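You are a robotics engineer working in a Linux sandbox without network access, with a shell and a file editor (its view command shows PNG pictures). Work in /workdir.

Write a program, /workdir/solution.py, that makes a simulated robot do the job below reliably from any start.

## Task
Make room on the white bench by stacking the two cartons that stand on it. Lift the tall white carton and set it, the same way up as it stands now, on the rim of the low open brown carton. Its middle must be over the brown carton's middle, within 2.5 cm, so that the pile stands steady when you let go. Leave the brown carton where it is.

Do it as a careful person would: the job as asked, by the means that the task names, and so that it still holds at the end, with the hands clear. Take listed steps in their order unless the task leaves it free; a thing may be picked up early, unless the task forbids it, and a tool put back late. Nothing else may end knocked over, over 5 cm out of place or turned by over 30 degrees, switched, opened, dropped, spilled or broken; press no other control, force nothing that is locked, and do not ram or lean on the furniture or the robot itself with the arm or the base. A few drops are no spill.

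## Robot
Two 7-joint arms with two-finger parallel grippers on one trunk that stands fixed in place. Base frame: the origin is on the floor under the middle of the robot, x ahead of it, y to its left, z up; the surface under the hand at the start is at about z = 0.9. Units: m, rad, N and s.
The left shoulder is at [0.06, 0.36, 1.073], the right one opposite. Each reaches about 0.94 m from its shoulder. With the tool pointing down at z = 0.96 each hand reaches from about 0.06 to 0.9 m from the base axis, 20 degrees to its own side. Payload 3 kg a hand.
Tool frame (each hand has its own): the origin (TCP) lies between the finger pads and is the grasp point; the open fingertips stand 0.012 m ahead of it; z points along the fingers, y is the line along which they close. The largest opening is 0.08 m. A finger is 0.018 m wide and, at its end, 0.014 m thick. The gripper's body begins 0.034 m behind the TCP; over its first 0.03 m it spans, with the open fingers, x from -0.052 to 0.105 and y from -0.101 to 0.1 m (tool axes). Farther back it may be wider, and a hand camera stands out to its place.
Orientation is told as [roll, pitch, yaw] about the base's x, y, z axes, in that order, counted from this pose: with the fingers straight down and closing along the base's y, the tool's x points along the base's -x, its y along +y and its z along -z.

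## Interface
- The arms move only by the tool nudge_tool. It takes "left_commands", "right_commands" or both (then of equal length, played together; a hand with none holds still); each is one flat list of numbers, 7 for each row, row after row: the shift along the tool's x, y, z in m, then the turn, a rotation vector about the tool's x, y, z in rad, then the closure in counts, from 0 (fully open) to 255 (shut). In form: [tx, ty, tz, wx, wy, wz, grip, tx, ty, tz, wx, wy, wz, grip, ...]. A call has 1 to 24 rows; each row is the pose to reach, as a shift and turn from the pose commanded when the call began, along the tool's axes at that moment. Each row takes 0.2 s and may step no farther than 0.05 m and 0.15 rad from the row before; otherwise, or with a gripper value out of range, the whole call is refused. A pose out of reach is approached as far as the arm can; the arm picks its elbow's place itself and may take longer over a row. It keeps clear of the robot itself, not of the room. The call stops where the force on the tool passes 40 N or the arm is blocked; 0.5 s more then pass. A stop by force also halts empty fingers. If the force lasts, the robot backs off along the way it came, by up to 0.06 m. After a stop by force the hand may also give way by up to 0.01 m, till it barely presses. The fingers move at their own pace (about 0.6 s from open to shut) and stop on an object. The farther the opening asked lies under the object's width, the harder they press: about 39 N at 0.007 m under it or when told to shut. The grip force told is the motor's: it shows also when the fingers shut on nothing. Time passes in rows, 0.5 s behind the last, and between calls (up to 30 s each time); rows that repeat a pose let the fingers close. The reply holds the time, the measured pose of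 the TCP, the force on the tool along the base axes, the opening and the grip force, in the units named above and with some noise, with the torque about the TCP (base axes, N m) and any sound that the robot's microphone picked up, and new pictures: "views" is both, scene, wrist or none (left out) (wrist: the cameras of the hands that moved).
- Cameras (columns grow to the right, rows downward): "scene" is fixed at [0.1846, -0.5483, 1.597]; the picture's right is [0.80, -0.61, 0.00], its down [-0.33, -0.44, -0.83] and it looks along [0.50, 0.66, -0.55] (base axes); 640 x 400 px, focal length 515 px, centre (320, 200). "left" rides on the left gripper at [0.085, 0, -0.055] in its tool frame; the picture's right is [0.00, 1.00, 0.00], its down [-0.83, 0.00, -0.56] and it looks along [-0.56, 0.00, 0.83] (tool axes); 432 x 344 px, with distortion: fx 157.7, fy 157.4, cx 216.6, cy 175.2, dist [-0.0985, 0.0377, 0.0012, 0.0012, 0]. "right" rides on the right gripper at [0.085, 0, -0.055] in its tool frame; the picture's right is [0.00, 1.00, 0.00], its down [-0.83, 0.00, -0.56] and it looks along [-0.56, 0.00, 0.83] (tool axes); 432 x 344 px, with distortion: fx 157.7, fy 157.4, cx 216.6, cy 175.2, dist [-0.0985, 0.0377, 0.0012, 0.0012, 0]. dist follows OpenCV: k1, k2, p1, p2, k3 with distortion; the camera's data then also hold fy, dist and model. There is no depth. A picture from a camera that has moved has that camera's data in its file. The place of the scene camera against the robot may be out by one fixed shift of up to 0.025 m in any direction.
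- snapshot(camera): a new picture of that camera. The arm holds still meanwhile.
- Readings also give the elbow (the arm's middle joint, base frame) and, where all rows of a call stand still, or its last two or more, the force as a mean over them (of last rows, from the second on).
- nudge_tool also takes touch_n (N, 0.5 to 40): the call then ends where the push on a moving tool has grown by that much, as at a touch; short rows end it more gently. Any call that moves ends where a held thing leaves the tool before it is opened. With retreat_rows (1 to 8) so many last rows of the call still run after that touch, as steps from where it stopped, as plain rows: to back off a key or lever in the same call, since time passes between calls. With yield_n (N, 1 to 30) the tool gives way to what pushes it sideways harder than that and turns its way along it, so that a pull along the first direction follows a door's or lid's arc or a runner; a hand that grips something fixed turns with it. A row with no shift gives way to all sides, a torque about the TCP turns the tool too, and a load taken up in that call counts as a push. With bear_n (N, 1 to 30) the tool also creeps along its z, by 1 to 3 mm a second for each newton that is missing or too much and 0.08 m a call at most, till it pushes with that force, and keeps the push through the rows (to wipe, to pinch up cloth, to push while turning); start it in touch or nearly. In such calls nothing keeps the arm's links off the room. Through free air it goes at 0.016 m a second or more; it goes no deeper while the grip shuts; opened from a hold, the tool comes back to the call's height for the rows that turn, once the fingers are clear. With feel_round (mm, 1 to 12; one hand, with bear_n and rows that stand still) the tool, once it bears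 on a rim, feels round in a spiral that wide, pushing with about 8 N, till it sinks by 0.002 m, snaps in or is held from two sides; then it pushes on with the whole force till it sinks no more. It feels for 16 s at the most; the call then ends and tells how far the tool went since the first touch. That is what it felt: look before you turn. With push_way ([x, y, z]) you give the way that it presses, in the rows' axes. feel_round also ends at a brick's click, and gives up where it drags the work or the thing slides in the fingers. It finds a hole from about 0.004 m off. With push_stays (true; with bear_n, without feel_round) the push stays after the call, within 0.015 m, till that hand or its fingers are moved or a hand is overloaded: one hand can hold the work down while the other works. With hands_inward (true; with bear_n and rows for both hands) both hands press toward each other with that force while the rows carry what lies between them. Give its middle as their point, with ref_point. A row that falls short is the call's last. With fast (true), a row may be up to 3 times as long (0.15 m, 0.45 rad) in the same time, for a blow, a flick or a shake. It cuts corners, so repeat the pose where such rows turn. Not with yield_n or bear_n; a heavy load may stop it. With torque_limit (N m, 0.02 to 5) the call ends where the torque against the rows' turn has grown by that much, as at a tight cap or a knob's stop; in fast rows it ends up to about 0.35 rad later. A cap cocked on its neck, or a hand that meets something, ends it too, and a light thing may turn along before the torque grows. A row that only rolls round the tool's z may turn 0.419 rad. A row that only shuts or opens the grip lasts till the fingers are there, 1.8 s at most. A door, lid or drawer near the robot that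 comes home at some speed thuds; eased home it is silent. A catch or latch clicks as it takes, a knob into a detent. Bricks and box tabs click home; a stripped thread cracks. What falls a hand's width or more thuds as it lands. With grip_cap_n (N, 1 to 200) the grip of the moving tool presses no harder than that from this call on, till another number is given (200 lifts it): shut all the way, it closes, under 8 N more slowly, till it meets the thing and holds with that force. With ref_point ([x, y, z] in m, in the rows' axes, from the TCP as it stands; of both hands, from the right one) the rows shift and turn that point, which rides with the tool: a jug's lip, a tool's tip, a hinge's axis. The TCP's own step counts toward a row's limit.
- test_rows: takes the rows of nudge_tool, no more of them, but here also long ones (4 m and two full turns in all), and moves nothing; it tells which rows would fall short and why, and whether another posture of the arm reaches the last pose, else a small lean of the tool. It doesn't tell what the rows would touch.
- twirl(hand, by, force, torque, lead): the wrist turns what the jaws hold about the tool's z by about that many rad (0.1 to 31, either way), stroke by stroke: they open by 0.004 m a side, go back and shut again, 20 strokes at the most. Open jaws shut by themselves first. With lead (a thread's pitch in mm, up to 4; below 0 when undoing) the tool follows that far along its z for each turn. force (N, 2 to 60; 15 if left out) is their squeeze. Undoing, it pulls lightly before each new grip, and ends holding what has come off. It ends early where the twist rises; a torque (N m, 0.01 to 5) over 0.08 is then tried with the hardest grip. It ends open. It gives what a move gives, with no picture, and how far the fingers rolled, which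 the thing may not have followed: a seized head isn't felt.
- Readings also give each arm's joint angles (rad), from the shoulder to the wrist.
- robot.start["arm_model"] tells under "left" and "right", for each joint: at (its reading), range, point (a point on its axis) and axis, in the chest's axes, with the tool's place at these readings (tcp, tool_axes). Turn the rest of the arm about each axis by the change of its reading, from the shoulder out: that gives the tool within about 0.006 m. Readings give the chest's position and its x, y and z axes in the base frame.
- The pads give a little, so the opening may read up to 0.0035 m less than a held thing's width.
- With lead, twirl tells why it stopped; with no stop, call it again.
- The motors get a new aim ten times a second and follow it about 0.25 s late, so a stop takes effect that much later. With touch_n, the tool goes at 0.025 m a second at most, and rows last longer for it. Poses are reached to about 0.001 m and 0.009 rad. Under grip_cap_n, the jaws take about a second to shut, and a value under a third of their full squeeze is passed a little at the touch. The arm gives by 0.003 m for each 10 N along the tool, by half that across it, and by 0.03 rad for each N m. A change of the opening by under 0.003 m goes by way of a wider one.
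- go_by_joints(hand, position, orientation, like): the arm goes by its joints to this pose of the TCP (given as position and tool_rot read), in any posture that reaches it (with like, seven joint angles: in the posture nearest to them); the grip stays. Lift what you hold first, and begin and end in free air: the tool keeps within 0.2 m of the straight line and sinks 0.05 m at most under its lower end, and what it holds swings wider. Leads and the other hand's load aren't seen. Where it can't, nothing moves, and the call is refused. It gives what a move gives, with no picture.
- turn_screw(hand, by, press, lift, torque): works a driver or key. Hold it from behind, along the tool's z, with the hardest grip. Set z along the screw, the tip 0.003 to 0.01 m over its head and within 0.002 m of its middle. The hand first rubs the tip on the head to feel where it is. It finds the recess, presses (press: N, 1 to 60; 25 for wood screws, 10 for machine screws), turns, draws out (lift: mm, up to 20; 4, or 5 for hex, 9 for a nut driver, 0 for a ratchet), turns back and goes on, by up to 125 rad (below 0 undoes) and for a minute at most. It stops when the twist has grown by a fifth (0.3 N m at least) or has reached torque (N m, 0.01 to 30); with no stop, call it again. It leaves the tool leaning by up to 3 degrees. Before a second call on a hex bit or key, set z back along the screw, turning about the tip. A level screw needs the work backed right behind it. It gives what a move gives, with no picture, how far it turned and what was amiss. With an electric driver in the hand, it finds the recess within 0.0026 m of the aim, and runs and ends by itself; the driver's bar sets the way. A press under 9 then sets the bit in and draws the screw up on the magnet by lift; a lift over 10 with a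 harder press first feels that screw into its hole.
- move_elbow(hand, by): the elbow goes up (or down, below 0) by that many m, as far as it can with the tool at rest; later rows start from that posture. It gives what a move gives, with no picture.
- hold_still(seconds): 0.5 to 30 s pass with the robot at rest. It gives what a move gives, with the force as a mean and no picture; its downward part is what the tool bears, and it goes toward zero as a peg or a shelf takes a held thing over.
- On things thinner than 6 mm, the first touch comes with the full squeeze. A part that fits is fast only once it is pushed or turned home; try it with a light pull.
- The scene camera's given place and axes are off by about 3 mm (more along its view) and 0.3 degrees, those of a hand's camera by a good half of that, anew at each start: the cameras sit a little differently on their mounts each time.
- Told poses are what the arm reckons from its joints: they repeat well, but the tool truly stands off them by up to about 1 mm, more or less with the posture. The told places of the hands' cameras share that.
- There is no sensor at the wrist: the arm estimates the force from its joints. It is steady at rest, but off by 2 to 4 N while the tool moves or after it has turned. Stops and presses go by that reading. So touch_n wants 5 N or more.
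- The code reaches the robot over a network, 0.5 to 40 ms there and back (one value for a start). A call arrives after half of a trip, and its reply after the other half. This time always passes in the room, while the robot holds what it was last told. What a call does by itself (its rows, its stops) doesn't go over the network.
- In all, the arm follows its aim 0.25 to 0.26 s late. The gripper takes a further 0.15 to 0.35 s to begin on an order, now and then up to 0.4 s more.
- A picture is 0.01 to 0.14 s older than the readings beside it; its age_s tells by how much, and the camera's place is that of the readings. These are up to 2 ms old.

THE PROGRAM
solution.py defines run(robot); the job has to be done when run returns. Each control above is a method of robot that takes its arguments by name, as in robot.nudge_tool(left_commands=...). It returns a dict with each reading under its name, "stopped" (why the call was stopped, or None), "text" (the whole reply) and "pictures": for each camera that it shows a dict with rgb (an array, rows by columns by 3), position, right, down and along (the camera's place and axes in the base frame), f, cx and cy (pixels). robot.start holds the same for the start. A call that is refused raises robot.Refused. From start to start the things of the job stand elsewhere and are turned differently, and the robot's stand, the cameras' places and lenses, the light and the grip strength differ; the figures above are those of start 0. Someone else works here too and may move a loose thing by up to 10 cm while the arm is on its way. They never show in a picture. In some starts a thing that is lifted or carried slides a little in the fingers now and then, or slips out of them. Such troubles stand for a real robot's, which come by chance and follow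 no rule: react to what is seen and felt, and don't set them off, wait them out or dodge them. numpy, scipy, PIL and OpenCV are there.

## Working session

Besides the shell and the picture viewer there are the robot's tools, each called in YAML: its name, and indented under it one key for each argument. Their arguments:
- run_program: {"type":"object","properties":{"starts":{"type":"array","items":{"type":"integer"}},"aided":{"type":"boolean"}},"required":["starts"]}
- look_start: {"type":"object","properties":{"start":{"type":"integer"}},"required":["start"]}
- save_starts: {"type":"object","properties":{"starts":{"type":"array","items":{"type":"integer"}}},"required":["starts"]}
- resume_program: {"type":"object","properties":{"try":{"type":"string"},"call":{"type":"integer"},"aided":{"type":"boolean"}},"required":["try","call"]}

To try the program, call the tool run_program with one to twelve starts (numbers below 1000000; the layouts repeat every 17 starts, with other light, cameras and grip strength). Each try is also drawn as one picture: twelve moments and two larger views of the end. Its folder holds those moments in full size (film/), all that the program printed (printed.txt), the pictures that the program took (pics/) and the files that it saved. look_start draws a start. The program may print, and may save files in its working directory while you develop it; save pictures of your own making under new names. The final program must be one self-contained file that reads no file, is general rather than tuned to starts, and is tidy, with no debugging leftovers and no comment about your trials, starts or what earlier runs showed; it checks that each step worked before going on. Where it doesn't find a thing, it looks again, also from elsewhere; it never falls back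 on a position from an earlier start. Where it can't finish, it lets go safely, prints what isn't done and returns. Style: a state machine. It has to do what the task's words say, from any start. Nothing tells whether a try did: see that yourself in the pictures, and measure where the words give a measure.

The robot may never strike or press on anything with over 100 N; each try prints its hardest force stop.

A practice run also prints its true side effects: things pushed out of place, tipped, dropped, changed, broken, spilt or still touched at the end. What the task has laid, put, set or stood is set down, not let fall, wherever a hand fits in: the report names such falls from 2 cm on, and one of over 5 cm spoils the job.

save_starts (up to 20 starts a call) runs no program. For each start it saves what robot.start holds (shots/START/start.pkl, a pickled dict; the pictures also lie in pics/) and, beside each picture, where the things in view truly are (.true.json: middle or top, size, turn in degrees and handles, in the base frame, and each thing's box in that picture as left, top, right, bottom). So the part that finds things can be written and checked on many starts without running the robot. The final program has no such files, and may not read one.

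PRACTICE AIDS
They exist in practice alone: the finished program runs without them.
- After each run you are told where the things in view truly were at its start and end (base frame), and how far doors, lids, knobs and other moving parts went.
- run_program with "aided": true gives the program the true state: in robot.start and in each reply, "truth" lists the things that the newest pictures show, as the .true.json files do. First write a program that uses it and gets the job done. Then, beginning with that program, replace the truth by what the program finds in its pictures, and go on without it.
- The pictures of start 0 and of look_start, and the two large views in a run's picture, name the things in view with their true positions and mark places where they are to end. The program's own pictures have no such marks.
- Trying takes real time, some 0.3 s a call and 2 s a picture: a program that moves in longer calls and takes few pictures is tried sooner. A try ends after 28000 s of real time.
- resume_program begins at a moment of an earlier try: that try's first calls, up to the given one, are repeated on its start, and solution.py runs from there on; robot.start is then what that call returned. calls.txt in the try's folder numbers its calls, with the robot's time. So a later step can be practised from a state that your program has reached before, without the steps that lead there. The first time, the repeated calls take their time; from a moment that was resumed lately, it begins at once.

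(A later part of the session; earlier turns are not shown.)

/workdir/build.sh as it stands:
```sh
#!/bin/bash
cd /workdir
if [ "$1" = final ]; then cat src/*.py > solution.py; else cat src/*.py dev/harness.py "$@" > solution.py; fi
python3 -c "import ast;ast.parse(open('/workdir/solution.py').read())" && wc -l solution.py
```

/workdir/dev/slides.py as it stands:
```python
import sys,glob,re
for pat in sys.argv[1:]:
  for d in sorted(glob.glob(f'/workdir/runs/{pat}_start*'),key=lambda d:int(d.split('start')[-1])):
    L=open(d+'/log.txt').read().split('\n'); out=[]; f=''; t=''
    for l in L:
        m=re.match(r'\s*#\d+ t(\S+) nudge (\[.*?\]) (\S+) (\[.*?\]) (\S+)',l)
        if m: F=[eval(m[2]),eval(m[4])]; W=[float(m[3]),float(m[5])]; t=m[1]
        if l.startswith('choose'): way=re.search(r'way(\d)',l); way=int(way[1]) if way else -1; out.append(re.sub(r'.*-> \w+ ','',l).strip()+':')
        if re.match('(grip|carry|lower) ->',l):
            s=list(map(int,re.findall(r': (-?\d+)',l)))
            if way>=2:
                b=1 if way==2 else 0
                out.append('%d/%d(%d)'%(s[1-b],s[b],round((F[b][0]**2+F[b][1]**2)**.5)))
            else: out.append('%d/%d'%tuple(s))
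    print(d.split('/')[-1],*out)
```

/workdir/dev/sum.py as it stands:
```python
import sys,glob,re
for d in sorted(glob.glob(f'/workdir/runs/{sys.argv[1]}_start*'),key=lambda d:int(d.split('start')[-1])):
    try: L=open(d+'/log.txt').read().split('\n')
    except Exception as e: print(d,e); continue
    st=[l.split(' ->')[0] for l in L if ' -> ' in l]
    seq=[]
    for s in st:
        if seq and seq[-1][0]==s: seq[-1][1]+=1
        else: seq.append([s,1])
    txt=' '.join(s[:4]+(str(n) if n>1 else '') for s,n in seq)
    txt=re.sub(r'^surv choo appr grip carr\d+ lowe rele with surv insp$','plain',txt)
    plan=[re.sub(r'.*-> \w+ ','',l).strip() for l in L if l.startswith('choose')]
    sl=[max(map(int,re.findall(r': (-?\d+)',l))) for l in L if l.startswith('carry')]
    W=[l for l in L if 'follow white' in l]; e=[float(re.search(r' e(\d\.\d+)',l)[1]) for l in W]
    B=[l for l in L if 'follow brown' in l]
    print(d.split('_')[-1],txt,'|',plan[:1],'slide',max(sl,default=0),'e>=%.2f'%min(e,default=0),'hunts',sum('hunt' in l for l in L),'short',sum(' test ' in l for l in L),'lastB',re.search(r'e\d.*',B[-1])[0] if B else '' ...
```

run_program:
  starts: [66,67,68,69,70,71]
  aided: true

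```text
start 66: the program ran to its end; ended at 76 s after 81 calls; force stops 0; side effects: none; picture: runs/018_start66/film.png
truly, at the start (base frame, m): narrow parts carton middle [0.745, -0.143, 1.009], turned 51.0 degrees; small carton middle [0.665, 0.173, 0.94], turned 80.0 degrees; conveyor roller middle [0.391, -0.31, 0.881], turned to 0.0 degrees (shut 0.0, open 360.0); foam block middle [0.798, -0.186, 1.006], turned 51.0 degrees; conveyor roller middle [0.391, -0.361, 0.881], turned to 0.0 degrees (shut 0.0, open 360.0); conveyor roller middle [0.633, -0.31, 0.881], turned to 0.0 degrees (shut 0.0, open 360.0); direction switch middle [0.744, 0.432, 1.133], turned to -12.0 degrees (shut -12.0, open 12.0); conveyor roller middle [0.391, -0.412, 0.881], turned to 0.0 degrees (shut 0.0, open 360.0); conveyor roller middle [0.633, -0.361, 0.881], turned to 0.0 degrees (shut 0.0, open 360.0)
truly, at the end (base frame, m): narrow parts carton middle [0.665, 0.17, 1.089], turned 82.0 degrees; small carton middle [0.665, 0.171, 0.94], turned 80.0 degrees; foam block middle [0.732, 0.16, 1.086], turned 82.0 degrees; direction switch middle [0.744, 0.432, 1.133], turned to -12.0 degrees (shut -12.0, open 12.0)
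truly, parts that move: conveyor roller turns from 0 (shut) to 360 (open) degrees: 0 at the start, 0 to 0 on the way, 0 at the end; conveyor roller turns from 0 (shut) to 360 (open) degrees: 0 at the start, 0 to 0 on the way, 0 at the end; conveyor roller turns from 0 (shut) to 360 (open) degrees: 0 at the start, 0 to 0 on the way, 0 at the end; direction switch turns from -12 (shut) to 12 (open) degrees: -12 at the start, -12 to -12 on the way, -12 at the end; conveyor roller turns from 0 (shut) to 360 (open) degrees: 0 at the start, 0 to 0 on the way, 0 at the end; conveyor roller turns from 0 (shut) to 360 (open) degrees: 0 at the start, 0 to 0 on the way, 0 at the end; tare button slides from 0 (shut) to 2 (open) mm: -0 at the start, -0 to -0 on the way, -0 at the end; spray bottle trigger turns from 0 (shut) to 20 (open) degrees: -0 at the start, -0 to -0 on the way, -0 at the end
The white carton stands on the brown one, 2 mm from its middle.

start 67: the program ran to its end; ended at 57 s after 79 calls; force stops 0; side effects: none; picture: runs/018_start67/film.png
truly, at the start (base frame, m): narrow parts carton middle [0.558, -0.174, 1.009], turned 67.0 degrees; small carton middle [0.577, 0.116, 0.94], turned -165.0 degrees; foam block middle [0.621, -0.201, 1.006], turned 67.0 degrees; direction switch middle [0.744, 0.382, 1.133], turned to -12.0 degrees (shut -12.0, open 12.0); cordless screwdriver middle [0.767, 0.383, 1.055], turned -90.0 degrees; black screw middle [0.484, 0.365, 0.907], turned 175.0 degrees; black screw middle [0.47, 0.362, 0.907], turned 8.0 degrees; black screw middle [0.498, 0.376, 0.907], turned 175.0 degrees; steel dish middle [0.475, 0.375, 0.91], turned -90.0 degrees; black screw middle [0.46, 0.383, 0.907], turned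 165.0 degrees; black screw middle [0.479, 0.39, 0.907], turned 177.0 degrees; conveyor roller middle [0.633, -0.411, 0.881], turned to 0.0 degrees (shut 0.0, open 360.0); conveyor roller middle [0.391, -0.36, 0.881], turned to 0.0 degrees (shut 0.0, open 360.0); test button middle [0.595, 0.495, 0.948], slid to -0.0 (shut 0.0, open 0.003); conveyor roller middle [0.391, -0.411, 0.881], turned to 0.0 degrees (shut 0.0, open 360.0); conveyor roller middle [0.633, -0.462, 0.881], turned to 0.0 degrees (shut 0.0, open 360.0)
truly, at the end (base frame, m): narrow parts carton middle [0.576, 0.123, 1.089], turned 67.0 degrees; small carton middle [0.578, 0.116, 0.94], turned -165.0 degrees; foam block middle [0.639, 0.096, 1.086], turned 67.0 degrees; direction switch middle [0.744, 0.382, 1.133], turned to -12.0 degrees (shut -12.0, open 12.0)
truly, parts that move: direction switch turns from -12 (shut) to 12 (open) degrees: -12 at the start, -12 to -12 on the way, -12 at the end; conveyor roller turns from 0 (shut) to 360 (open) degrees: 0 at the start, 0 to 0 on the way, 0 at the end; conveyor roller turns from 0 (shut) to 360 (open) degrees: 0 at the start, 0 to 0 on the way, 0 at the end; test button slides from 0 (shut) to 3 (open) mm: -0 at the start, -0 to -0 on the way, -0 at the end; conveyor roller turns from 0 (shut) to 360 (open) degrees: 0 at the start, 0 to 0 on the way, 0 at the end; conveyor roller turns from 0 (shut) to 360 (open) degrees: 0 at the start, 0 to 0 on the way, 0 at the end; conveyor roller turns from 0 (shut) to 360 (open) degrees: 0 at the start, 0 to 0 on the way, 0 at the end; conveyor roller turns from 0 (shut) to 360 (open) degrees: 0 at the start, 0 to 0 on the way, 0 at the end
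The white carton stands on the brown one, 4 mm from its middle.

start 68: the program ran to its end; ended at 75 s after 79 calls; force stops 0; side effects: none; picture: runs/018_start68/film.png
truly, at the start (base frame, m): narrow parts carton middle [0.591, -0.078, 1.009], turned 145.0 degrees; small carton middle [0.514, 0.243, 0.94], turned -33.0 degrees; foam block middle [0.63, -0.021, 1.006], turned 145.0 degrees; cordless screwdriver middle [0.767, 0.433, 1.055], turned -90.0 degrees; steel dish middle [0.553, 0.425, 0.91], turned -90.0 degrees; black screw middle [0.538, 0.433, 0.907], turned 165.0 degrees; black screw middle [0.576, 0.426, 0.907], turned 175.0 degrees; black screw middle [0.557, 0.44, 0.907], turned 177.0 degrees; test button middle [0.595, 0.545, 0.948], slid to -0.0 (shut 0.0, open 0.003)
truly, at the end (base frame, m): narrow parts carton middle [0.511, 0.239, 1.089], turned 146.0 degrees; small carton middle [0.515, 0.243, 0.94], turned -33.0 degrees; foam block middle [0.55, 0.296, 1.086], turned 146.0 degrees; direction switch middle [0.744, 0.432, 1.133], turned to -12.0 degrees (shut -12.0, open 12.0)
truly, parts that move: test button slides from 0 (shut) to 3 (open) mm: -0 at the start, -0 to -0 on the way, -0 at the end; direction switch turns from -12 (shut) to 12 (open) degrees: -12 at the start, -12 to -12 on the way, -12 at the end; spray bottle trigger turns from 0 (shut) to 20 (open) degrees: -0 at the start, -0 to -0 on the way, -0 at the end; conveyor roller turns from 0 (shut) to 360 (open) degrees: 0 at the start, 0 to 0 on the way, 0 at the end; conveyor roller turns from 0 (shut) to 360 (open) degrees: 0 at the start, 0 to 0 on the way, 0 at the end; conveyor roller turns from 0 (shut) to 360 (open) degrees: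 0 at the start, 0 to 0 on the way, 0 at the end; conveyor roller turns from 0 (shut) to 360 (open) degrees: 0 at the start, 0 to 0 on the way, 0 at the end; conveyor roller turns from 0 (shut) to 360 (open) degrees: 0 at the start, 0 to 0 on the way, 0 at the end
The white carton stands on the brown one, 3 mm from its middle.

start 69: the program ran to its end; ended at 55 s after 79 calls; force stops 0; side effects: none; picture: runs/018_start69/film.png
truly, at the start (base frame, m): narrow parts carton middle [0.478, -0.086, 1.009], turned 95.0 degrees; small carton middle [0.656, 0.181, 0.94], turned -12.0 degrees; foam block middle [0.547, -0.08, 1.006], turned 95.0 degrees; conveyor roller middle [0.491, -0.31, 0.881], turned to 0.0 degrees (shut 0.0, open 360.0); conveyor roller middle [0.733, -0.31, 0.881], turned to 0.0 degrees (shut 0.0, open 360.0); conveyor roller middle [0.491, -0.361, 0.881], turned to 0.0 degrees (shut 0.0, open 360.0); conveyor roller middle [0.733, -0.361, 0.881], turned to 0.0 degrees (shut 0.0, open 360.0); conveyor roller middle [0.491, -0.412, 0.881], turned to 0.0 degrees (shut 0.0, open 360.0); conveyor roller middle [0.733, -0.412, 0.881], turned to 0.0 degrees (shut 0.0, open 360.0); red earthing clip middle [0.871, -0.569, 1.222], turned to 0.0 degrees (shut 0.0, open 75.0); conveyor roller middle [0.491, -0.462, 0.881], turned to 0.0 degrees (shut 0.0, open 360.0); conveyor roller middle [0.733, -0.463, 0.881], turned to 0.0 degrees (shut 0.0, open 360.0)
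truly, at the end (base frame, m): narrow parts carton middle [0.658, 0.177, 1.089], turned 95.0 degrees; small carton middle [0.658, 0.18, 0.94], turned -11.0 degrees; foam block middle [0.727, 0.182, 1.086], turned 95.0 degrees
truly, parts that move: conveyor roller turns from 0 (shut) to 360 (open) degrees: 0 at the start, 0 to 0 on the way, 0 at the end; conveyor roller turns from 0 (shut) to 360 (open) degrees: 0 at the start, 0 to 0 on the way, 0 at the end; conveyor roller turns from 0 (shut) to 360 (open) degrees: 0 at the start, 0 to 0 on the way, 0 at the end; conveyor roller turns from 0 (shut) to 360 (open) degrees: 0 at the start, 0 to 0 on the way, 0 at the end; conveyor roller turns from 0 (shut) to 360 (open) degrees: 0 at the start, 0 to 0 on the way, 0 at the end; conveyor roller turns from 0 (shut) to 360 (open) degrees: 0 at the start, 0 to 0 on the way, 0 at the end; red earthing clip turns from 0 (shut) to 75 (open) degrees: 0 at the start, 0 to 0 on the way, 0 at the end; conveyor roller turns from 0 (shut) to 360 (open) degrees: 0 at the start, 0 to 0 on the way, 0 at the end
The white carton stands on the brown one, 2 mm from its middle.

start 70: the program ran to its end; ended at 63 s after 81 calls; force stops 0; side effects: none; picture: runs/018_start70/film.png
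truly, at the start (base frame, m): narrow parts carton middle [0.643, -0.133, 1.009], turned -3.0 degrees; small carton middle [0.564, 0.176, 0.94], turned -122.0 degrees; foam block middle [0.639, -0.202, 1.006], turned -3.0 degrees; spray bottle trigger middle [0.973, -0.24, 1.125], turned to -0.0 degrees (shut 0.0, open 20.0); direction switch middle [0.744, 0.382, 1.133], turned to -12.0 degrees (shut -12.0, open 12.0); conveyor roller middle [0.633, -0.36, 0.881], turned to 0.0 degrees (shut 0.0, open 360.0); conveyor roller middle [0.633, -0.411, 0.881], turned to 0.0 degrees (shut 0.0, open 360.0)
truly, at the end (base frame, m): narrow parts carton middle [0.564, 0.178, 1.089], turned -3.0 degrees; small carton middle [0.564, 0.174, 0.94], turned -122.0 degrees; foam block middle [0.559, 0.11, 1.086], turned -4.0 degrees; direction switch middle [0.744, 0.382, 1.133], turned to -12.0 degrees (shut -12.0, open 12.0)
truly, parts that move: spray bottle trigger turns from 0 (shut) to 20 (open) degrees: -0 at the start, -0 to -0 on the way, -0 at the end; direction switch turns from -12 (shut) to 12 (open) degrees: -12 at the start, -12 to -12 on the way, -12 at the end; conveyor roller turns from 0 (shut) to 360 (open) degrees: 0 at the start, 0 to 0 on the way, 0 at the end; conveyor roller turns from 0 (shut) to 360 (open) degrees: 0 at the start, 0 to 0 on the way, 0 at the end; red earthing clip turns from 0 (shut) to 75 (open) degrees: 0 at the start, 0 to 0 on the way, 0 at the end; green earthing clip turns from 0 (shut) to 75 (open) degrees: 0 at the start, 0 to 0 on the way, 0 at the end; conveyor roller turns from 0 (shut) to 360 (open) degrees: 0 at the start, 0 to 0 on the way, 0 at the end; conveyor roller turns from 0 (shut) to 360 (open) degrees: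 0 at the start, 0 to 0 on the way, 0 at the end
The white carton stands on the brown one, 2 mm from its middle.

start 71: the program ran to its end; ended at 77 s after 83 calls; force stops 0; side effects: none; picture: runs/018_start71/film.png
truly, at the start (base frame, m): narrow parts carton middle [0.742, -0.163, 1.009], turned 18.0 degrees; small carton middle [0.604, 0.185, 0.94], turned 110.0 degrees; foam block middle [0.763, -0.228, 1.006], turned 18.0 degrees; direction switch middle [0.844, 0.382, 1.133], turned to -12.0 degrees (shut -12.0, open 12.0); black screw middle [0.608, 0.362, 0.907], turned 8.0 degrees; steel dish middle [0.613, 0.375, 0.91], turned -90.0 degrees; black screw middle [0.598, 0.383, 0.907], turned 165.0 degrees; black screw middle [0.636, 0.376, 0.907], turned 175.0 degrees; black screw middle [0.617, 0.39, 0.907], turned 177.0 degrees; conveyor roller middle [0.491, -0.36, 0.881], turned to 0.0 degrees (shut 0.0, open 360.0); cordless screwdriver middle [0.867, 0.383, 1.055], turned -90.0 degrees; conveyor roller middle [0.491, -0.411, 0.881], turned to 0.0 degrees (shut 0.0, open 360.0); conveyor roller middle [0.733, -0.411, 0.881], turned to 0.0 degrees (shut 0.0, open 360.0); test button middle [0.695, 0.495, 0.948], slid to -0.0 (shut 0.0, open 0.003); conveyor roller middle [0.491, -0.462, 0.881], turned to 0.0 degrees (shut 0.0, open 360.0)
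truly, at the end (base frame, m): narrow parts carton middle [0.609, 0.185, 1.089], turned 19.0 degrees; small carton middle [0.605, 0.182, 0.94], turned 110.0 degrees; foam block middle [0.631, 0.121, 1.086], turned 19.0 degrees
truly, parts that move: direction switch turns from -12 (shut) to 12 (open) degrees: -12 at the start, -12 to -12 on the way, -12 at the end; conveyor roller turns from 0 (shut) to 360 (open) degrees: 0 at the start, 0 to 0 on the way, 0 at the end; conveyor roller turns from 0 (shut) to 360 (open) degrees: 0 at the start, 0 to 0 on the way, 0 at the end; conveyor roller turns from 0 (shut) to 360 (open) degrees: 0 at the start, 0 to 0 on the way, 0 at the end; test button slides from 0 (shut) to 3 (open) mm: -0 at the start, -0 to -0 on the way, -0 at the end; conveyor roller turns from 0 (shut) to 360 (open) degrees: 0 at the start, 0 to 0 on the way, 0 at the end; spray bottle trigger turns from 0 (shut) to 20 (open) degrees: -0 at the start, -0 to -0 on the way, -0 at the end; conveyor roller turns from 0 (shut) to 360 (open) degrees: 0 at the start, 0 to 0 on the way, 0 at the end
The white carton stands on the brown one, 1 mm from its middle.
```

```bash
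cd /workdir; python3 dev/sum.py 018; python3 dev/slides.py 018; ./build.sh final; grep -n -i "truth\|pickle\|open(\|start [0-9]\|trial\|debug" solution.py; cp solution.py dev/final_v1.py; md5sum solution.py
```

```text
start66 plain | ['way0 L6 R1 turn 30 draw 0.10'] slide 12 e>=0.53 hunts 3 short 0 lastB e0.61 c1.00 n42 m2.3 d1.2 v3 real time 166
start67 plain | ['way0 L1 R1 turn 0 draw 0.00'] slide 16 e>=0.64 hunts 1 short 0 lastB e0.57 c0.98 n30 m1.7 d1.5 v3 real time 140
start68 plain | ['way0 L0 R1 turn 0 draw 0.00'] slide 13 e>=0.68 hunts 5 short 0 lastB e0.56 c1.00 n44 m2.0 d2.0 v3 real time 172
start69 plain | ['way0 L1 R1 turn 0 draw 0.00'] slide 7 e>=0.69 hunts 1 short 0 lastB e0.55 c1.00 n42 m1.9 d1.2 v3 real time 134
start70 plain | ['way2 L0 R0 turn 0 draw 0.00'] slide 0 e>=0.66 hunts 0 short 0 lastB e0.77 c1.00 n20 m2.3 d2.1 v3 real time 143
start71 plain | ['way2 L3 R4 turn 0 draw 0.05'] slide 8 e>=0.62 hunts 3 short 0 lastB e0.59 c1.00 n40 m2.2 d1.6 v3 real time 172
018_start66 way0 L6 R1 turn 30 draw 0.10: 0/0 0/0 0/0 0/0 0/0 0/0 0/0 0/12 1/12
018_start67 way0 L1 R1 turn 0 draw 0.00: 0/0 2/15 2/15 2/15 2/15 2/15 2/15 2/16 1/18
018_start68 way0 L0 R1 turn 0 draw 0.00: 0/0 0/0 0/0 13/-1 13/-1 13/-1 13/-1 13/1 12/1
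018_start69 way0 L1 R1 turn 0 draw 0.00: 0/0 0/0 0/0 0/0 0/0 0/0 0/0 0/7 0/8
018_start70 way2 L0 R0 turn 0 draw 0.00: 0/0(11) 0/0(10) 0/0(12) 0/0(11) 0/0(11) 0/0(12) 0/0(13) 0/0(14) -3/0(3)
018_start71 way2 L3 R4 turn 0 draw 0.05: 0/0(13) 0/0(12) 0/0(13) 0/0(11) 0/0(11) 0/0(11) 0/0(10) 8/4(11) 1/-3(5)
1334 solution.py
4e30836ef5986a39e4e7e4f1ffd43c40  solution.py
```

run_program:
  starts: [102,103,104,105,106,107,108,109,110]

```text
start 102: the program ran to its end; ended at 63 s after 79 calls; force stops 0; side effects: none; picture: runs/019_start102/film.png
truly, at the start (base frame, m): narrow parts carton middle [0.591, -0.078, 1.009], turned 145.0 degrees; small carton middle [0.514, 0.243, 0.94], turned -33.0 degrees; direction switch middle [0.744, 0.432, 1.133], turned to -12.0 degrees (shut -12.0, open 12.0); foam block middle [0.63, -0.021, 1.006], turned 145.0 degrees; cordless screwdriver middle [0.767, 0.433, 1.055], turned -90.0 degrees; steel dish middle [0.553, 0.425, 0.91], turned -90.0 degrees; black screw middle [0.557, 0.44, 0.907], turned 177.0 degrees; black screw middle [0.576, 0.426, 0.907], turned 175.0 degrees; test button middle [0.595, 0.545, 0.948], slid to -0.0 (shut 0.0, open 0.003); conveyor roller middle [0.633, -0.31, 0.881], turned to 0.0 degrees (shut 0.0, open 360.0); conveyor roller middle [0.391, -0.31, 0.881], turned to 0.0 degrees (shut 0.0, open 360.0); conveyor roller middle [0.633, -0.361, 0.881], turned to 0.0 degrees (shut 0.0, open 360.0)
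truly, at the end (base frame, m): narrow parts carton middle [0.511, 0.237, 1.089], turned 145.0 degrees; small carton middle [0.515, 0.244, 0.94], turned -33.0 degrees; foam block middle [0.55, 0.294, 1.086], turned 145.0 degrees; direction switch middle [0.744, 0.432, 1.133], turned to -12.0 degrees (shut -12.0, open 12.0)
truly, parts that move: direction switch turns from -12 (shut) to 12 (open) degrees: -12 at the start, -12 to -12 on the way, -12 at the end; test button slides from 0 (shut) to 3 (open) mm: -0 at the start, -0 to -0 on the way, -0 at the end; conveyor roller turns from 0 (shut) to 360 (open) degrees: 0 at the start, 0 to 0 on the way, 0 at the end; conveyor roller turns from 0 (shut) to 360 (open) degrees: 0 at the start, 0 to 0 on the way, 0 at the end; conveyor roller turns from 0 (shut) to 360 (open) degrees: 0 at the start, 0 to 0 on the way, 0 at the end; spray bottle trigger turns from 0 (shut) to 20 (open) degrees: -0 at the start, -0 to -0 on the way, -0 at the end; conveyor roller turns from 0 (shut) to 360 (open) degrees: 0 at the start, 0 to 0 on the way, 0 at the end; conveyor roller turns from 0 (shut) to 360 (open) degrees: 0 at the start, 0 to 0 on the way, 0 at the end
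The white carton stands on the brown one, 2 mm from its middle.

start 103: the program ran to its end; ended at 56 s after 79 calls; force stops 0; side effects: none; picture: runs/019_start103/film.png
truly, at the start (base frame, m): narrow parts carton middle [0.478, -0.086, 1.009], turned 95.0 degrees; small carton middle [0.656, 0.181, 0.94], turned -12.0 degrees; direction switch middle [0.844, 0.432, 1.133], turned to -12.0 degrees (shut -12.0, open 12.0); foam block middle [0.547, -0.08, 1.006], turned 95.0 degrees; cordless screwdriver middle [0.867, 0.433, 1.055], turned -90.0 degrees; steel dish middle [0.625, 0.425, 0.91], turned -90.0 degrees; test button middle [0.695, 0.545, 0.948], slid to -0.0 (shut 0.0, open 0.003); conveyor roller middle [0.491, -0.31, 0.881], turned to 0.0 degrees (shut 0.0, open 360.0)
truly, at the end (base frame, m): narrow parts carton middle [0.655, 0.174, 1.089], turned 95.0 degrees; small carton middle [0.656, 0.181, 0.94], turned -12.0 degrees; foam block middle [0.724, 0.181, 1.086], turned 95.0 degrees
truly, parts that move: direction switch turns from -12 (shut) to 12 (open) degrees: -12 at the start, -12 to -12 on the way, -12 at the end; test button slides from 0 (shut) to 3 (open) mm: -0 at the start, -0 to -0 on the way, -0 at the end; conveyor roller turns from 0 (shut) to 360 (open) degrees: 0 at the start, 0 to 0 on the way, 0 at the end; conveyor roller turns from 0 (shut) to 360 (open) degrees: 0 at the start, 0 to 0 on the way, 0 at the end; conveyor roller turns from 0 (shut) to 360 (open) degrees: 0 at the start, 0 to 0 on the way, 0 at the end; conveyor roller turns from 0 (shut) to 360 (open) degrees: 0 at the start, 0 to 0 on the way, 0 at the end; conveyor roller turns from 0 (shut) to 360 (open) degrees: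 0 at the start, 0 to 0 on the way, 0 at the end; conveyor roller turns from 0 (shut) to 360 (open) degrees: 0 at the start, 0 to 0 on the way, 0 at the end
The white carton stands on the brown one, 4 mm from its middle.

start 104: the program ran to its end; ended at 62 s after 81 calls; force stops 0; side effects: none; picture: runs/019_start104/film.png
truly, at the start (base frame, m): narrow parts carton middle [0.643, -0.133, 1.009], turned -3.0 degrees; small carton middle [0.564, 0.176, 0.94], turned -122.0 degrees; foam block middle [0.639, -0.202, 1.006], turned -3.0 degrees; direction switch middle [0.744, 0.382, 1.133], turned to -12.0 degrees (shut -12.0, open 12.0); spray bottle trigger middle [0.973, -0.24, 1.125], turned to -0.0 degrees (shut 0.0, open 20.0); cordless screwdriver middle [0.767, 0.383, 1.055], turned -90.0 degrees; conveyor roller middle [0.633, -0.36, 0.881], turned to 0.0 degrees (shut 0.0, open 360.0); black screw middle [0.669, 0.365, 0.907], turned 175.0 degrees; steel dish middle [0.66, 0.375, 0.91], turned -90.0 degrees; test button middle [0.595, 0.495, 0.948], slid to -0.0 (shut 0.0, open 0.003); conveyor roller middle [0.633, -0.411, 0.881], turned to 0.0 degrees (shut 0.0, open 360.0); black screw middle [0.683, 0.376, 0.907], turned 175.0 degrees; conveyor roller middle [0.633, -0.462, 0.881], turned to 0.0 degrees (shut 0.0, open 360.0)
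truly, at the end (base frame, m): narrow parts carton middle [0.559, 0.173, 1.089], turned -3.0 degrees; small carton middle [0.563, 0.176, 0.94], turned -122.0 degrees; foam block middle [0.554, 0.105, 1.086], turned -4.0 degrees; direction switch middle [0.744, 0.382, 1.133], turned to -12.0 degrees (shut -12.0, open 12.0)
truly, parts that move: direction switch turns from -12 (shut) to 12 (open) degrees: -12 at the start, -12 to -12 on the way, -12 at the end; spray bottle trigger turns from 0 (shut) to 20 (open) degrees: -0 at the start, -0 to -0 on the way, -0 at the end; conveyor roller turns from 0 (shut) to 360 (open) degrees: 0 at the start, 0 to 0 on the way, 0 at the end; test button slides from 0 (shut) to 3 (open) mm: -0 at the start, -0 to -0 on the way, -0 at the end; conveyor roller turns from 0 (shut) to 360 (open) degrees: 0 at the start, 0 to 0 on the way, 0 at the end; conveyor roller turns from 0 (shut) to 360 (open) degrees: 0 at the start, 0 to 0 on the way, 0 at the end; tare button slides from 0 (shut) to 2 (open) mm: -0 at the start, -0 to -0 on the way, -0 at the end; conveyor roller turns from 0 (shut) to 360 (open) degrees: 0 at the start, 0 to 0 on the way, 0 at the end
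The white carton stands on the brown one, 2 mm from its middle.

start 105: the program ran to its end; ended at 77 s after 88 calls; force stops 0; side effects: none; picture: runs/019_start105/film.png
truly, at the start (base frame, m): narrow parts carton middle [0.742, -0.163, 1.009], turned 18.0 degrees; small carton middle [0.604, 0.184, 0.94], turned 110.0 degrees; foam block middle [0.763, -0.229, 1.006], turned 18.0 degrees; direction switch middle [0.844, 0.382, 1.133], turned to -12.0 degrees (shut -12.0, open 12.0); cordless screwdriver middle [0.867, 0.383, 1.055], turned -90.0 degrees; black screw middle [0.608, 0.362, 0.907], turned 8.0 degrees; black screw middle [0.622, 0.365, 0.907], turned 175.0 degrees; steel dish middle [0.613, 0.375, 0.91], turned -90.0 degrees; black screw middle [0.636, 0.376, 0.907], turned 175.0 degrees; black screw middle [0.598, 0.383, 0.907], turned 165.0 degrees; black screw middle [0.617, 0.39, 0.907], turned 177.0 degrees; torque arm cord middle [0.803, -0.582, 1.443]; conveyor roller middle [0.491, -0.36, 0.881], turned to 0.0 degrees (shut 0.0, open 360.0)
truly, at the end (base frame, m): narrow parts carton middle [0.608, 0.188, 1.089], turned 19.0 degrees; small carton middle [0.604, 0.184, 0.94], turned 110.0 degrees; foam block middle [0.63, 0.122, 1.086], turned 19.0 degrees
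truly, parts that move: direction switch turns from -12 (shut) to 12 (open) degrees: -12 at the start, -12 to -12 on the way, -12 at the end; conveyor roller turns from 0 (shut) to 360 (open) degrees: 0 at the start, 0 to 0 on the way, 0 at the end; spray bottle trigger turns from 0 (shut) to 20 (open) degrees: -0 at the start, -0 to -0 on the way, -0 at the end; conveyor roller turns from 0 (shut) to 360 (open) degrees: 0 at the start, 0 to 0 on the way, 0 at the end; conveyor roller turns from 0 (shut) to 360 (open) degrees: 0 at the start, 0 to 0 on the way, 0 at the end; conveyor roller turns from 0 (shut) to 360 (open) degrees: 0 at the start, 0 to 0 on the way, 0 at the end; conveyor roller turns from 0 (shut) to 360 (open) degrees: 0 at the start, 0 to 0 on the way, 0 at the end; tare button slides from 0 (shut) to 2 (open) mm: -0 at the start, -0 to -0 on the way, -0 at the end
The white carton stands on the brown one, 3 mm from its middle.

start 106: the program ran to its end; ended at 61 s after 76 calls; force stops 0; side effects: none; picture: runs/019_start106/film.png
truly, at the start (base frame, m): narrow parts carton middle [0.575, -0.144, 1.009], turned -3.0 degrees; small carton middle [0.528, 0.111, 0.94], turned -4.0 degrees; foam block middle [0.571, -0.213, 1.006], turned -3.0 degrees; direction switch middle [0.794, 0.332, 1.133], turned to -12.0 degrees (shut -12.0, open 12.0); cordless screwdriver middle [0.817, 0.333, 1.055], turned -90.0 degrees; conveyor roller middle [0.441, -0.41, 0.881], turned to 0.0 degrees (shut 0.0, open 360.0); test button middle [0.645, 0.445, 0.948], slid to -0.0 (shut 0.0, open 0.003); steel dish middle [0.717, 0.325, 0.91], turned -90.0 degrees; conveyor roller middle [0.441, -0.461, 0.881], turned to 0.0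 degrees (shut 0.0, open 360.0)
truly, at the end (base frame, m): narrow parts carton middle [0.53, 0.11, 1.089], turned -2.0 degrees; foam block middle [0.526, 0.041, 1.086], turned -2.0 degrees
truly, parts that move: direction switch turns from -12 (shut) to 12 (open) degrees: -12 at the start, -12 to -12 on the way, -12 at the end; conveyor roller turns from 0 (shut) to 360 (open) degrees: 0 at the start, 0 to 0 on the way, 0 at the end; test button slides from 0 (shut) to 3 (open) mm: -0 at the start, -0 to -0 on the way, -0 at the end; conveyor roller turns from 0 (shut) to 360 (open) degrees: 0 at the start, 0 to 0 on the way, 0 at the end; conveyor roller turns from 0 (shut) to 360 (open) degrees: 0 at the start, 0 to 0 on the way, 0 at the end; conveyor roller turns from 0 (shut) to 360 (open) degrees: 0 at the start, 0 to 0 on the way, 0 at the end; conveyor roller turns from 0 (shut) to 360 (open) degrees: 0 at the start, 0 to 0 on the way, 0 at the end; conveyor roller turns from 0 (shut) to 360 (open) degrees: 0 at the start, 0 to 0 on the way, 0 at the end
The white carton stands on the brown one, 2 mm from its middle.

start 107: the program ran to its end; ended at 62 s after 79 calls; force stops 0; side effects: none; picture: runs/019_start107/film.png
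truly, at the start (base frame, m): narrow parts carton middle [0.566, -0.144, 1.009], turned 132.0 degrees; small carton middle [0.579, 0.181, 0.94], turned 177.0 degrees; direction switch middle [0.744, 0.382, 1.133], turned to -12.0 degrees (shut -12.0, open 12.0); foam block middle [0.617, -0.098, 1.006], turned 132.0 degrees; cordless screwdriver middle [0.767, 0.383, 1.055], turned -90.0 degrees; black screw middle [0.53, 0.365, 0.907], turned 175.0 degrees; steel dish middle [0.521, 0.375, 0.91], turned -90.0 degrees; black screw middle [0.544, 0.376, 0.907], turned 175.0 degrees; black screw middle [0.506, 0.383, 0.907], turned 165.0 degrees; black screw middle [0.525, 0.39, 0.907], turned 177.0 degrees; test button middle [0.595, 0.495, 0.948], slid to -0.0 (shut 0.0, open 0.003); conveyor roller middle [0.391, -0.36, 0.881], turned to 0.0 degrees (shut 0.0, open 360.0); conveyor roller middle [0.391, -0.411, 0.881], turned to 0.0 degrees (shut 0.0, open 360.0)
truly, at the end (base frame, m): narrow parts carton middle [0.576, 0.178, 1.089], turned 132.0 degrees; small carton middle [0.578, 0.182, 0.94], turned 177.0 degrees; foam block middle [0.627, 0.224, 1.086], turned 132.0 degrees; direction switch middle [0.744, 0.382, 1.133], turned to -12.0 degrees (shut -12.0, open 12.0); torque arm cord middle [0.703, -0.582, 1.443]
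truly, parts that move: direction switch turns from -12 (shut) to 12 (open) degrees: -12 at the start, -12 to -12 on the way, -12 at the end; test button slides from 0 (shut) to 3 (open) mm: -0 at the start, -0 to -0 on the way, -0 at the end; conveyor roller turns from 0 (shut) to 360 (open) degrees: 0 at the start, 0 to 0 on the way, 0 at the end; conveyor roller turns from 0 (shut) to 360 (open) degrees: 0 at the start, 0 to 0 on the way, 0 at the end; conveyor roller turns from 0 (shut) to 360 (open) degrees: 0 at the start, 0 to 0 on the way, 0 at the end; spray bottle trigger turns from 0 (shut) to 20 (open) degrees: -0 at the start, -0 to -0 on the way, -0 at the end; conveyor roller turns from 0 (shut) to 360 (open) degrees: 0 at the start, 0 to 0 on the way, 0 at the end; red earthing clip turns from 0 (shut) to 75 (open) degrees: 0 at the start, 0 to 0 on the way, 0 at the end
The white carton stands on the brown one, 6 mm from its middle.

start 108: the program ran to its end; ended at 77 s after 87 calls; force stops 0; side effects: none; picture: runs/019_start108/film.png
truly, at the start (base frame, m): narrow parts carton middle [0.633, -0.104, 1.009], turned -44.0 degrees; small carton middle [0.583, 0.213, 0.94], turned 151.0 degrees; foam block middle [0.585, -0.154, 1.006], turned -44.0 degrees; conveyor roller middle [0.491, -0.31, 0.881], turned to 0.0 degrees (shut 0.0, open 360.0)
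truly, at the end (base frame, m): narrow parts carton middle [0.581, 0.215, 1.089], turned -13.0 degrees; small carton middle [0.583, 0.213, 0.94], turned 151.0 degrees; foam block middle [0.565, 0.15, 1.086], turned -13.0 degrees
truly, parts that move: conveyor roller turns from 0 (shut) to 360 (open) degrees: 0 at the start, 0 to 0 on the way, 0 at the end; conveyor roller turns from 0 (shut) to 360 (open) degrees: 0 at the start, 0 to 0 on the way, 0 at the end; conveyor roller turns from 0 (shut) to 360 (open) degrees: 0 at the start, 0 to 0 on the way, 0 at the end; conveyor roller turns from 0 (shut) to 360 (open) degrees: 0 at the start, 0 to 0 on the way, 0 at the end; conveyor roller turns from 0 (shut) to 360 (open) degrees: 0 at the start, 0 to 0 on the way, 0 at the end; spray bottle trigger turns from 0 (shut) to 20 (open) degrees: -0 at the start, -0 to -0 on the way, -0 at the end; conveyor roller turns from 0 (shut) to 360 (open) degrees: 0 at the start, 0 to 0 on the way, 0 at the end; conveyor roller turns from 0 (shut) to 360 (open) degrees: 0 at the start, 0 to 0 on the way, 0 at the end
The white carton stands on the brown one, 2 mm from its middle.

start 109: the program ran to its end; ended at 66 s after 81 calls; force stops 0; side effects: none; picture: runs/019_start109/film.png
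truly, at the start (base frame, m): narrow parts carton middle [0.608, -0.249, 1.009], turned 14.0 degrees; small carton middle [0.609, 0.097, 0.94], turned -56.0 degrees; foam block middle [0.625, -0.316, 1.006], turned 14.0 degrees; direction switch middle [0.794, 0.332, 1.133], turned to -12.0 degrees (shut -12.0, open 12.0); conveyor roller middle [0.441, -0.41, 0.881], turned to 0.0 degrees (shut 0.0, open 360.0)
truly, at the end (base frame, m): narrow parts carton middle [0.606, 0.089, 1.089], turned 14.0 degrees; small carton middle [0.61, 0.096, 0.94], turned -56.0 degrees; foam block middle [0.621, 0.028, 1.086], turned 14.0 degrees
truly, parts that move: direction switch turns from -12 (shut) to 12 (open) degrees: -12 at the start, -12 to -12 on the way, -12 at the end; conveyor roller turns from 0 (shut) to 360 (open) degrees: 0 at the start, 0 to 0 on the way, 0 at the end; red earthing clip turns from 0 (shut) to 75 (open) degrees: 0 at the start, 0 to 0 on the way, 0 at the end; conveyor roller turns from 0 (shut) to 360 (open) degrees: 0 at the start, 0 to 0 on the way, 0 at the end; conveyor roller turns from 0 (shut) to 360 (open) degrees: 0 at the start, 0 to 0 on the way, 0 at the end; conveyor roller turns from 0 (shut) to 360 (open) degrees: 0 at the start, 0 to 0 on the way, 0 at the end; conveyor roller turns from 0 (shut) to 360 (open) degrees: 0 at the start, 0 to 0 on the way, 0 at the end; conveyor roller turns from 0 (shut) to 360 (open) degrees: 0 at the start, 0 to 0 on the way, 0 at the end
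The white carton stands on the brown one, 5 mm from its middle.

start 110: the program ran to its end; ended at 63 s after 76 calls; force stops 0; side effects: none; picture: runs/019_start110/film.png
truly, at the start (base frame, m): narrow parts carton middle [0.6, -0.108, 1.009], turned 0.0 degrees; small carton middle [0.634, 0.151, 0.94], turned 21.0 degrees; direction switch middle [0.794, 0.382, 1.133], turned to -12.0 degrees (shut -12.0, open 12.0); foam block middle [0.6, -0.177, 1.006], turned 0.0 degrees; cordless screwdriver middle [0.817, 0.383, 1.055], turned -90.0 degrees; black screw middle [0.584, 0.362, 0.907], turned 8.0 degrees; black screw middle [0.598, 0.365, 0.907], turned 175.0 degrees; steel dish middle [0.589, 0.375, 0.91], turned -90.0 degrees; black screw middle [0.574, 0.383, 0.907], turned 165.0 degrees; black screw middle [0.612, 0.376, 0.907], turned 175.0 degrees; black screw middle [0.593, 0.39, 0.907], turned 177.0 degrees
truly, at the end (base frame, m): narrow parts carton middle [0.633, 0.147, 1.089], turned 1.0 degrees; small carton middle [0.634, 0.151, 0.94], turned 21.0 degrees; foam block middle [0.634, 0.079, 1.086], turned 2.0 degrees
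truly, parts that move: direction switch turns from -12 (shut) to 12 (open) degrees: -12 at the start, -12 to -12 on the way, -12 at the end; conveyor roller turns from 0 (shut) to 360 (open) degrees: 0 at the start, 0 to 0 on the way, 0 at the end; conveyor roller turns from 0 (shut) to 360 (open) degrees: 0 at the start, 0 to 0 on the way, 0 at the end; conveyor roller turns from 0 (shut) to 360 (open) degrees: 0 at the start, 0 to 0 on the way, 0 at the end; conveyor roller turns from 0 (shut) to 360 (open) degrees: 0 at the start, 0 to 0 on the way, 0 at the end; conveyor roller turns from 0 (shut) to 360 (open) degrees: 0 at the start, 0 to 0 on the way, 0 at the end; conveyor roller turns from 0 (shut) to 360 (open) degrees: 0 at the start, 0 to 0 on the way, 0 at the end; conveyor roller turns from 0 (shut) to 360 (open) degrees: 0 at the start, 0 to 0 on the way, 0 at the end
The white carton stands on the brown one, 3 mm from its middle.
```

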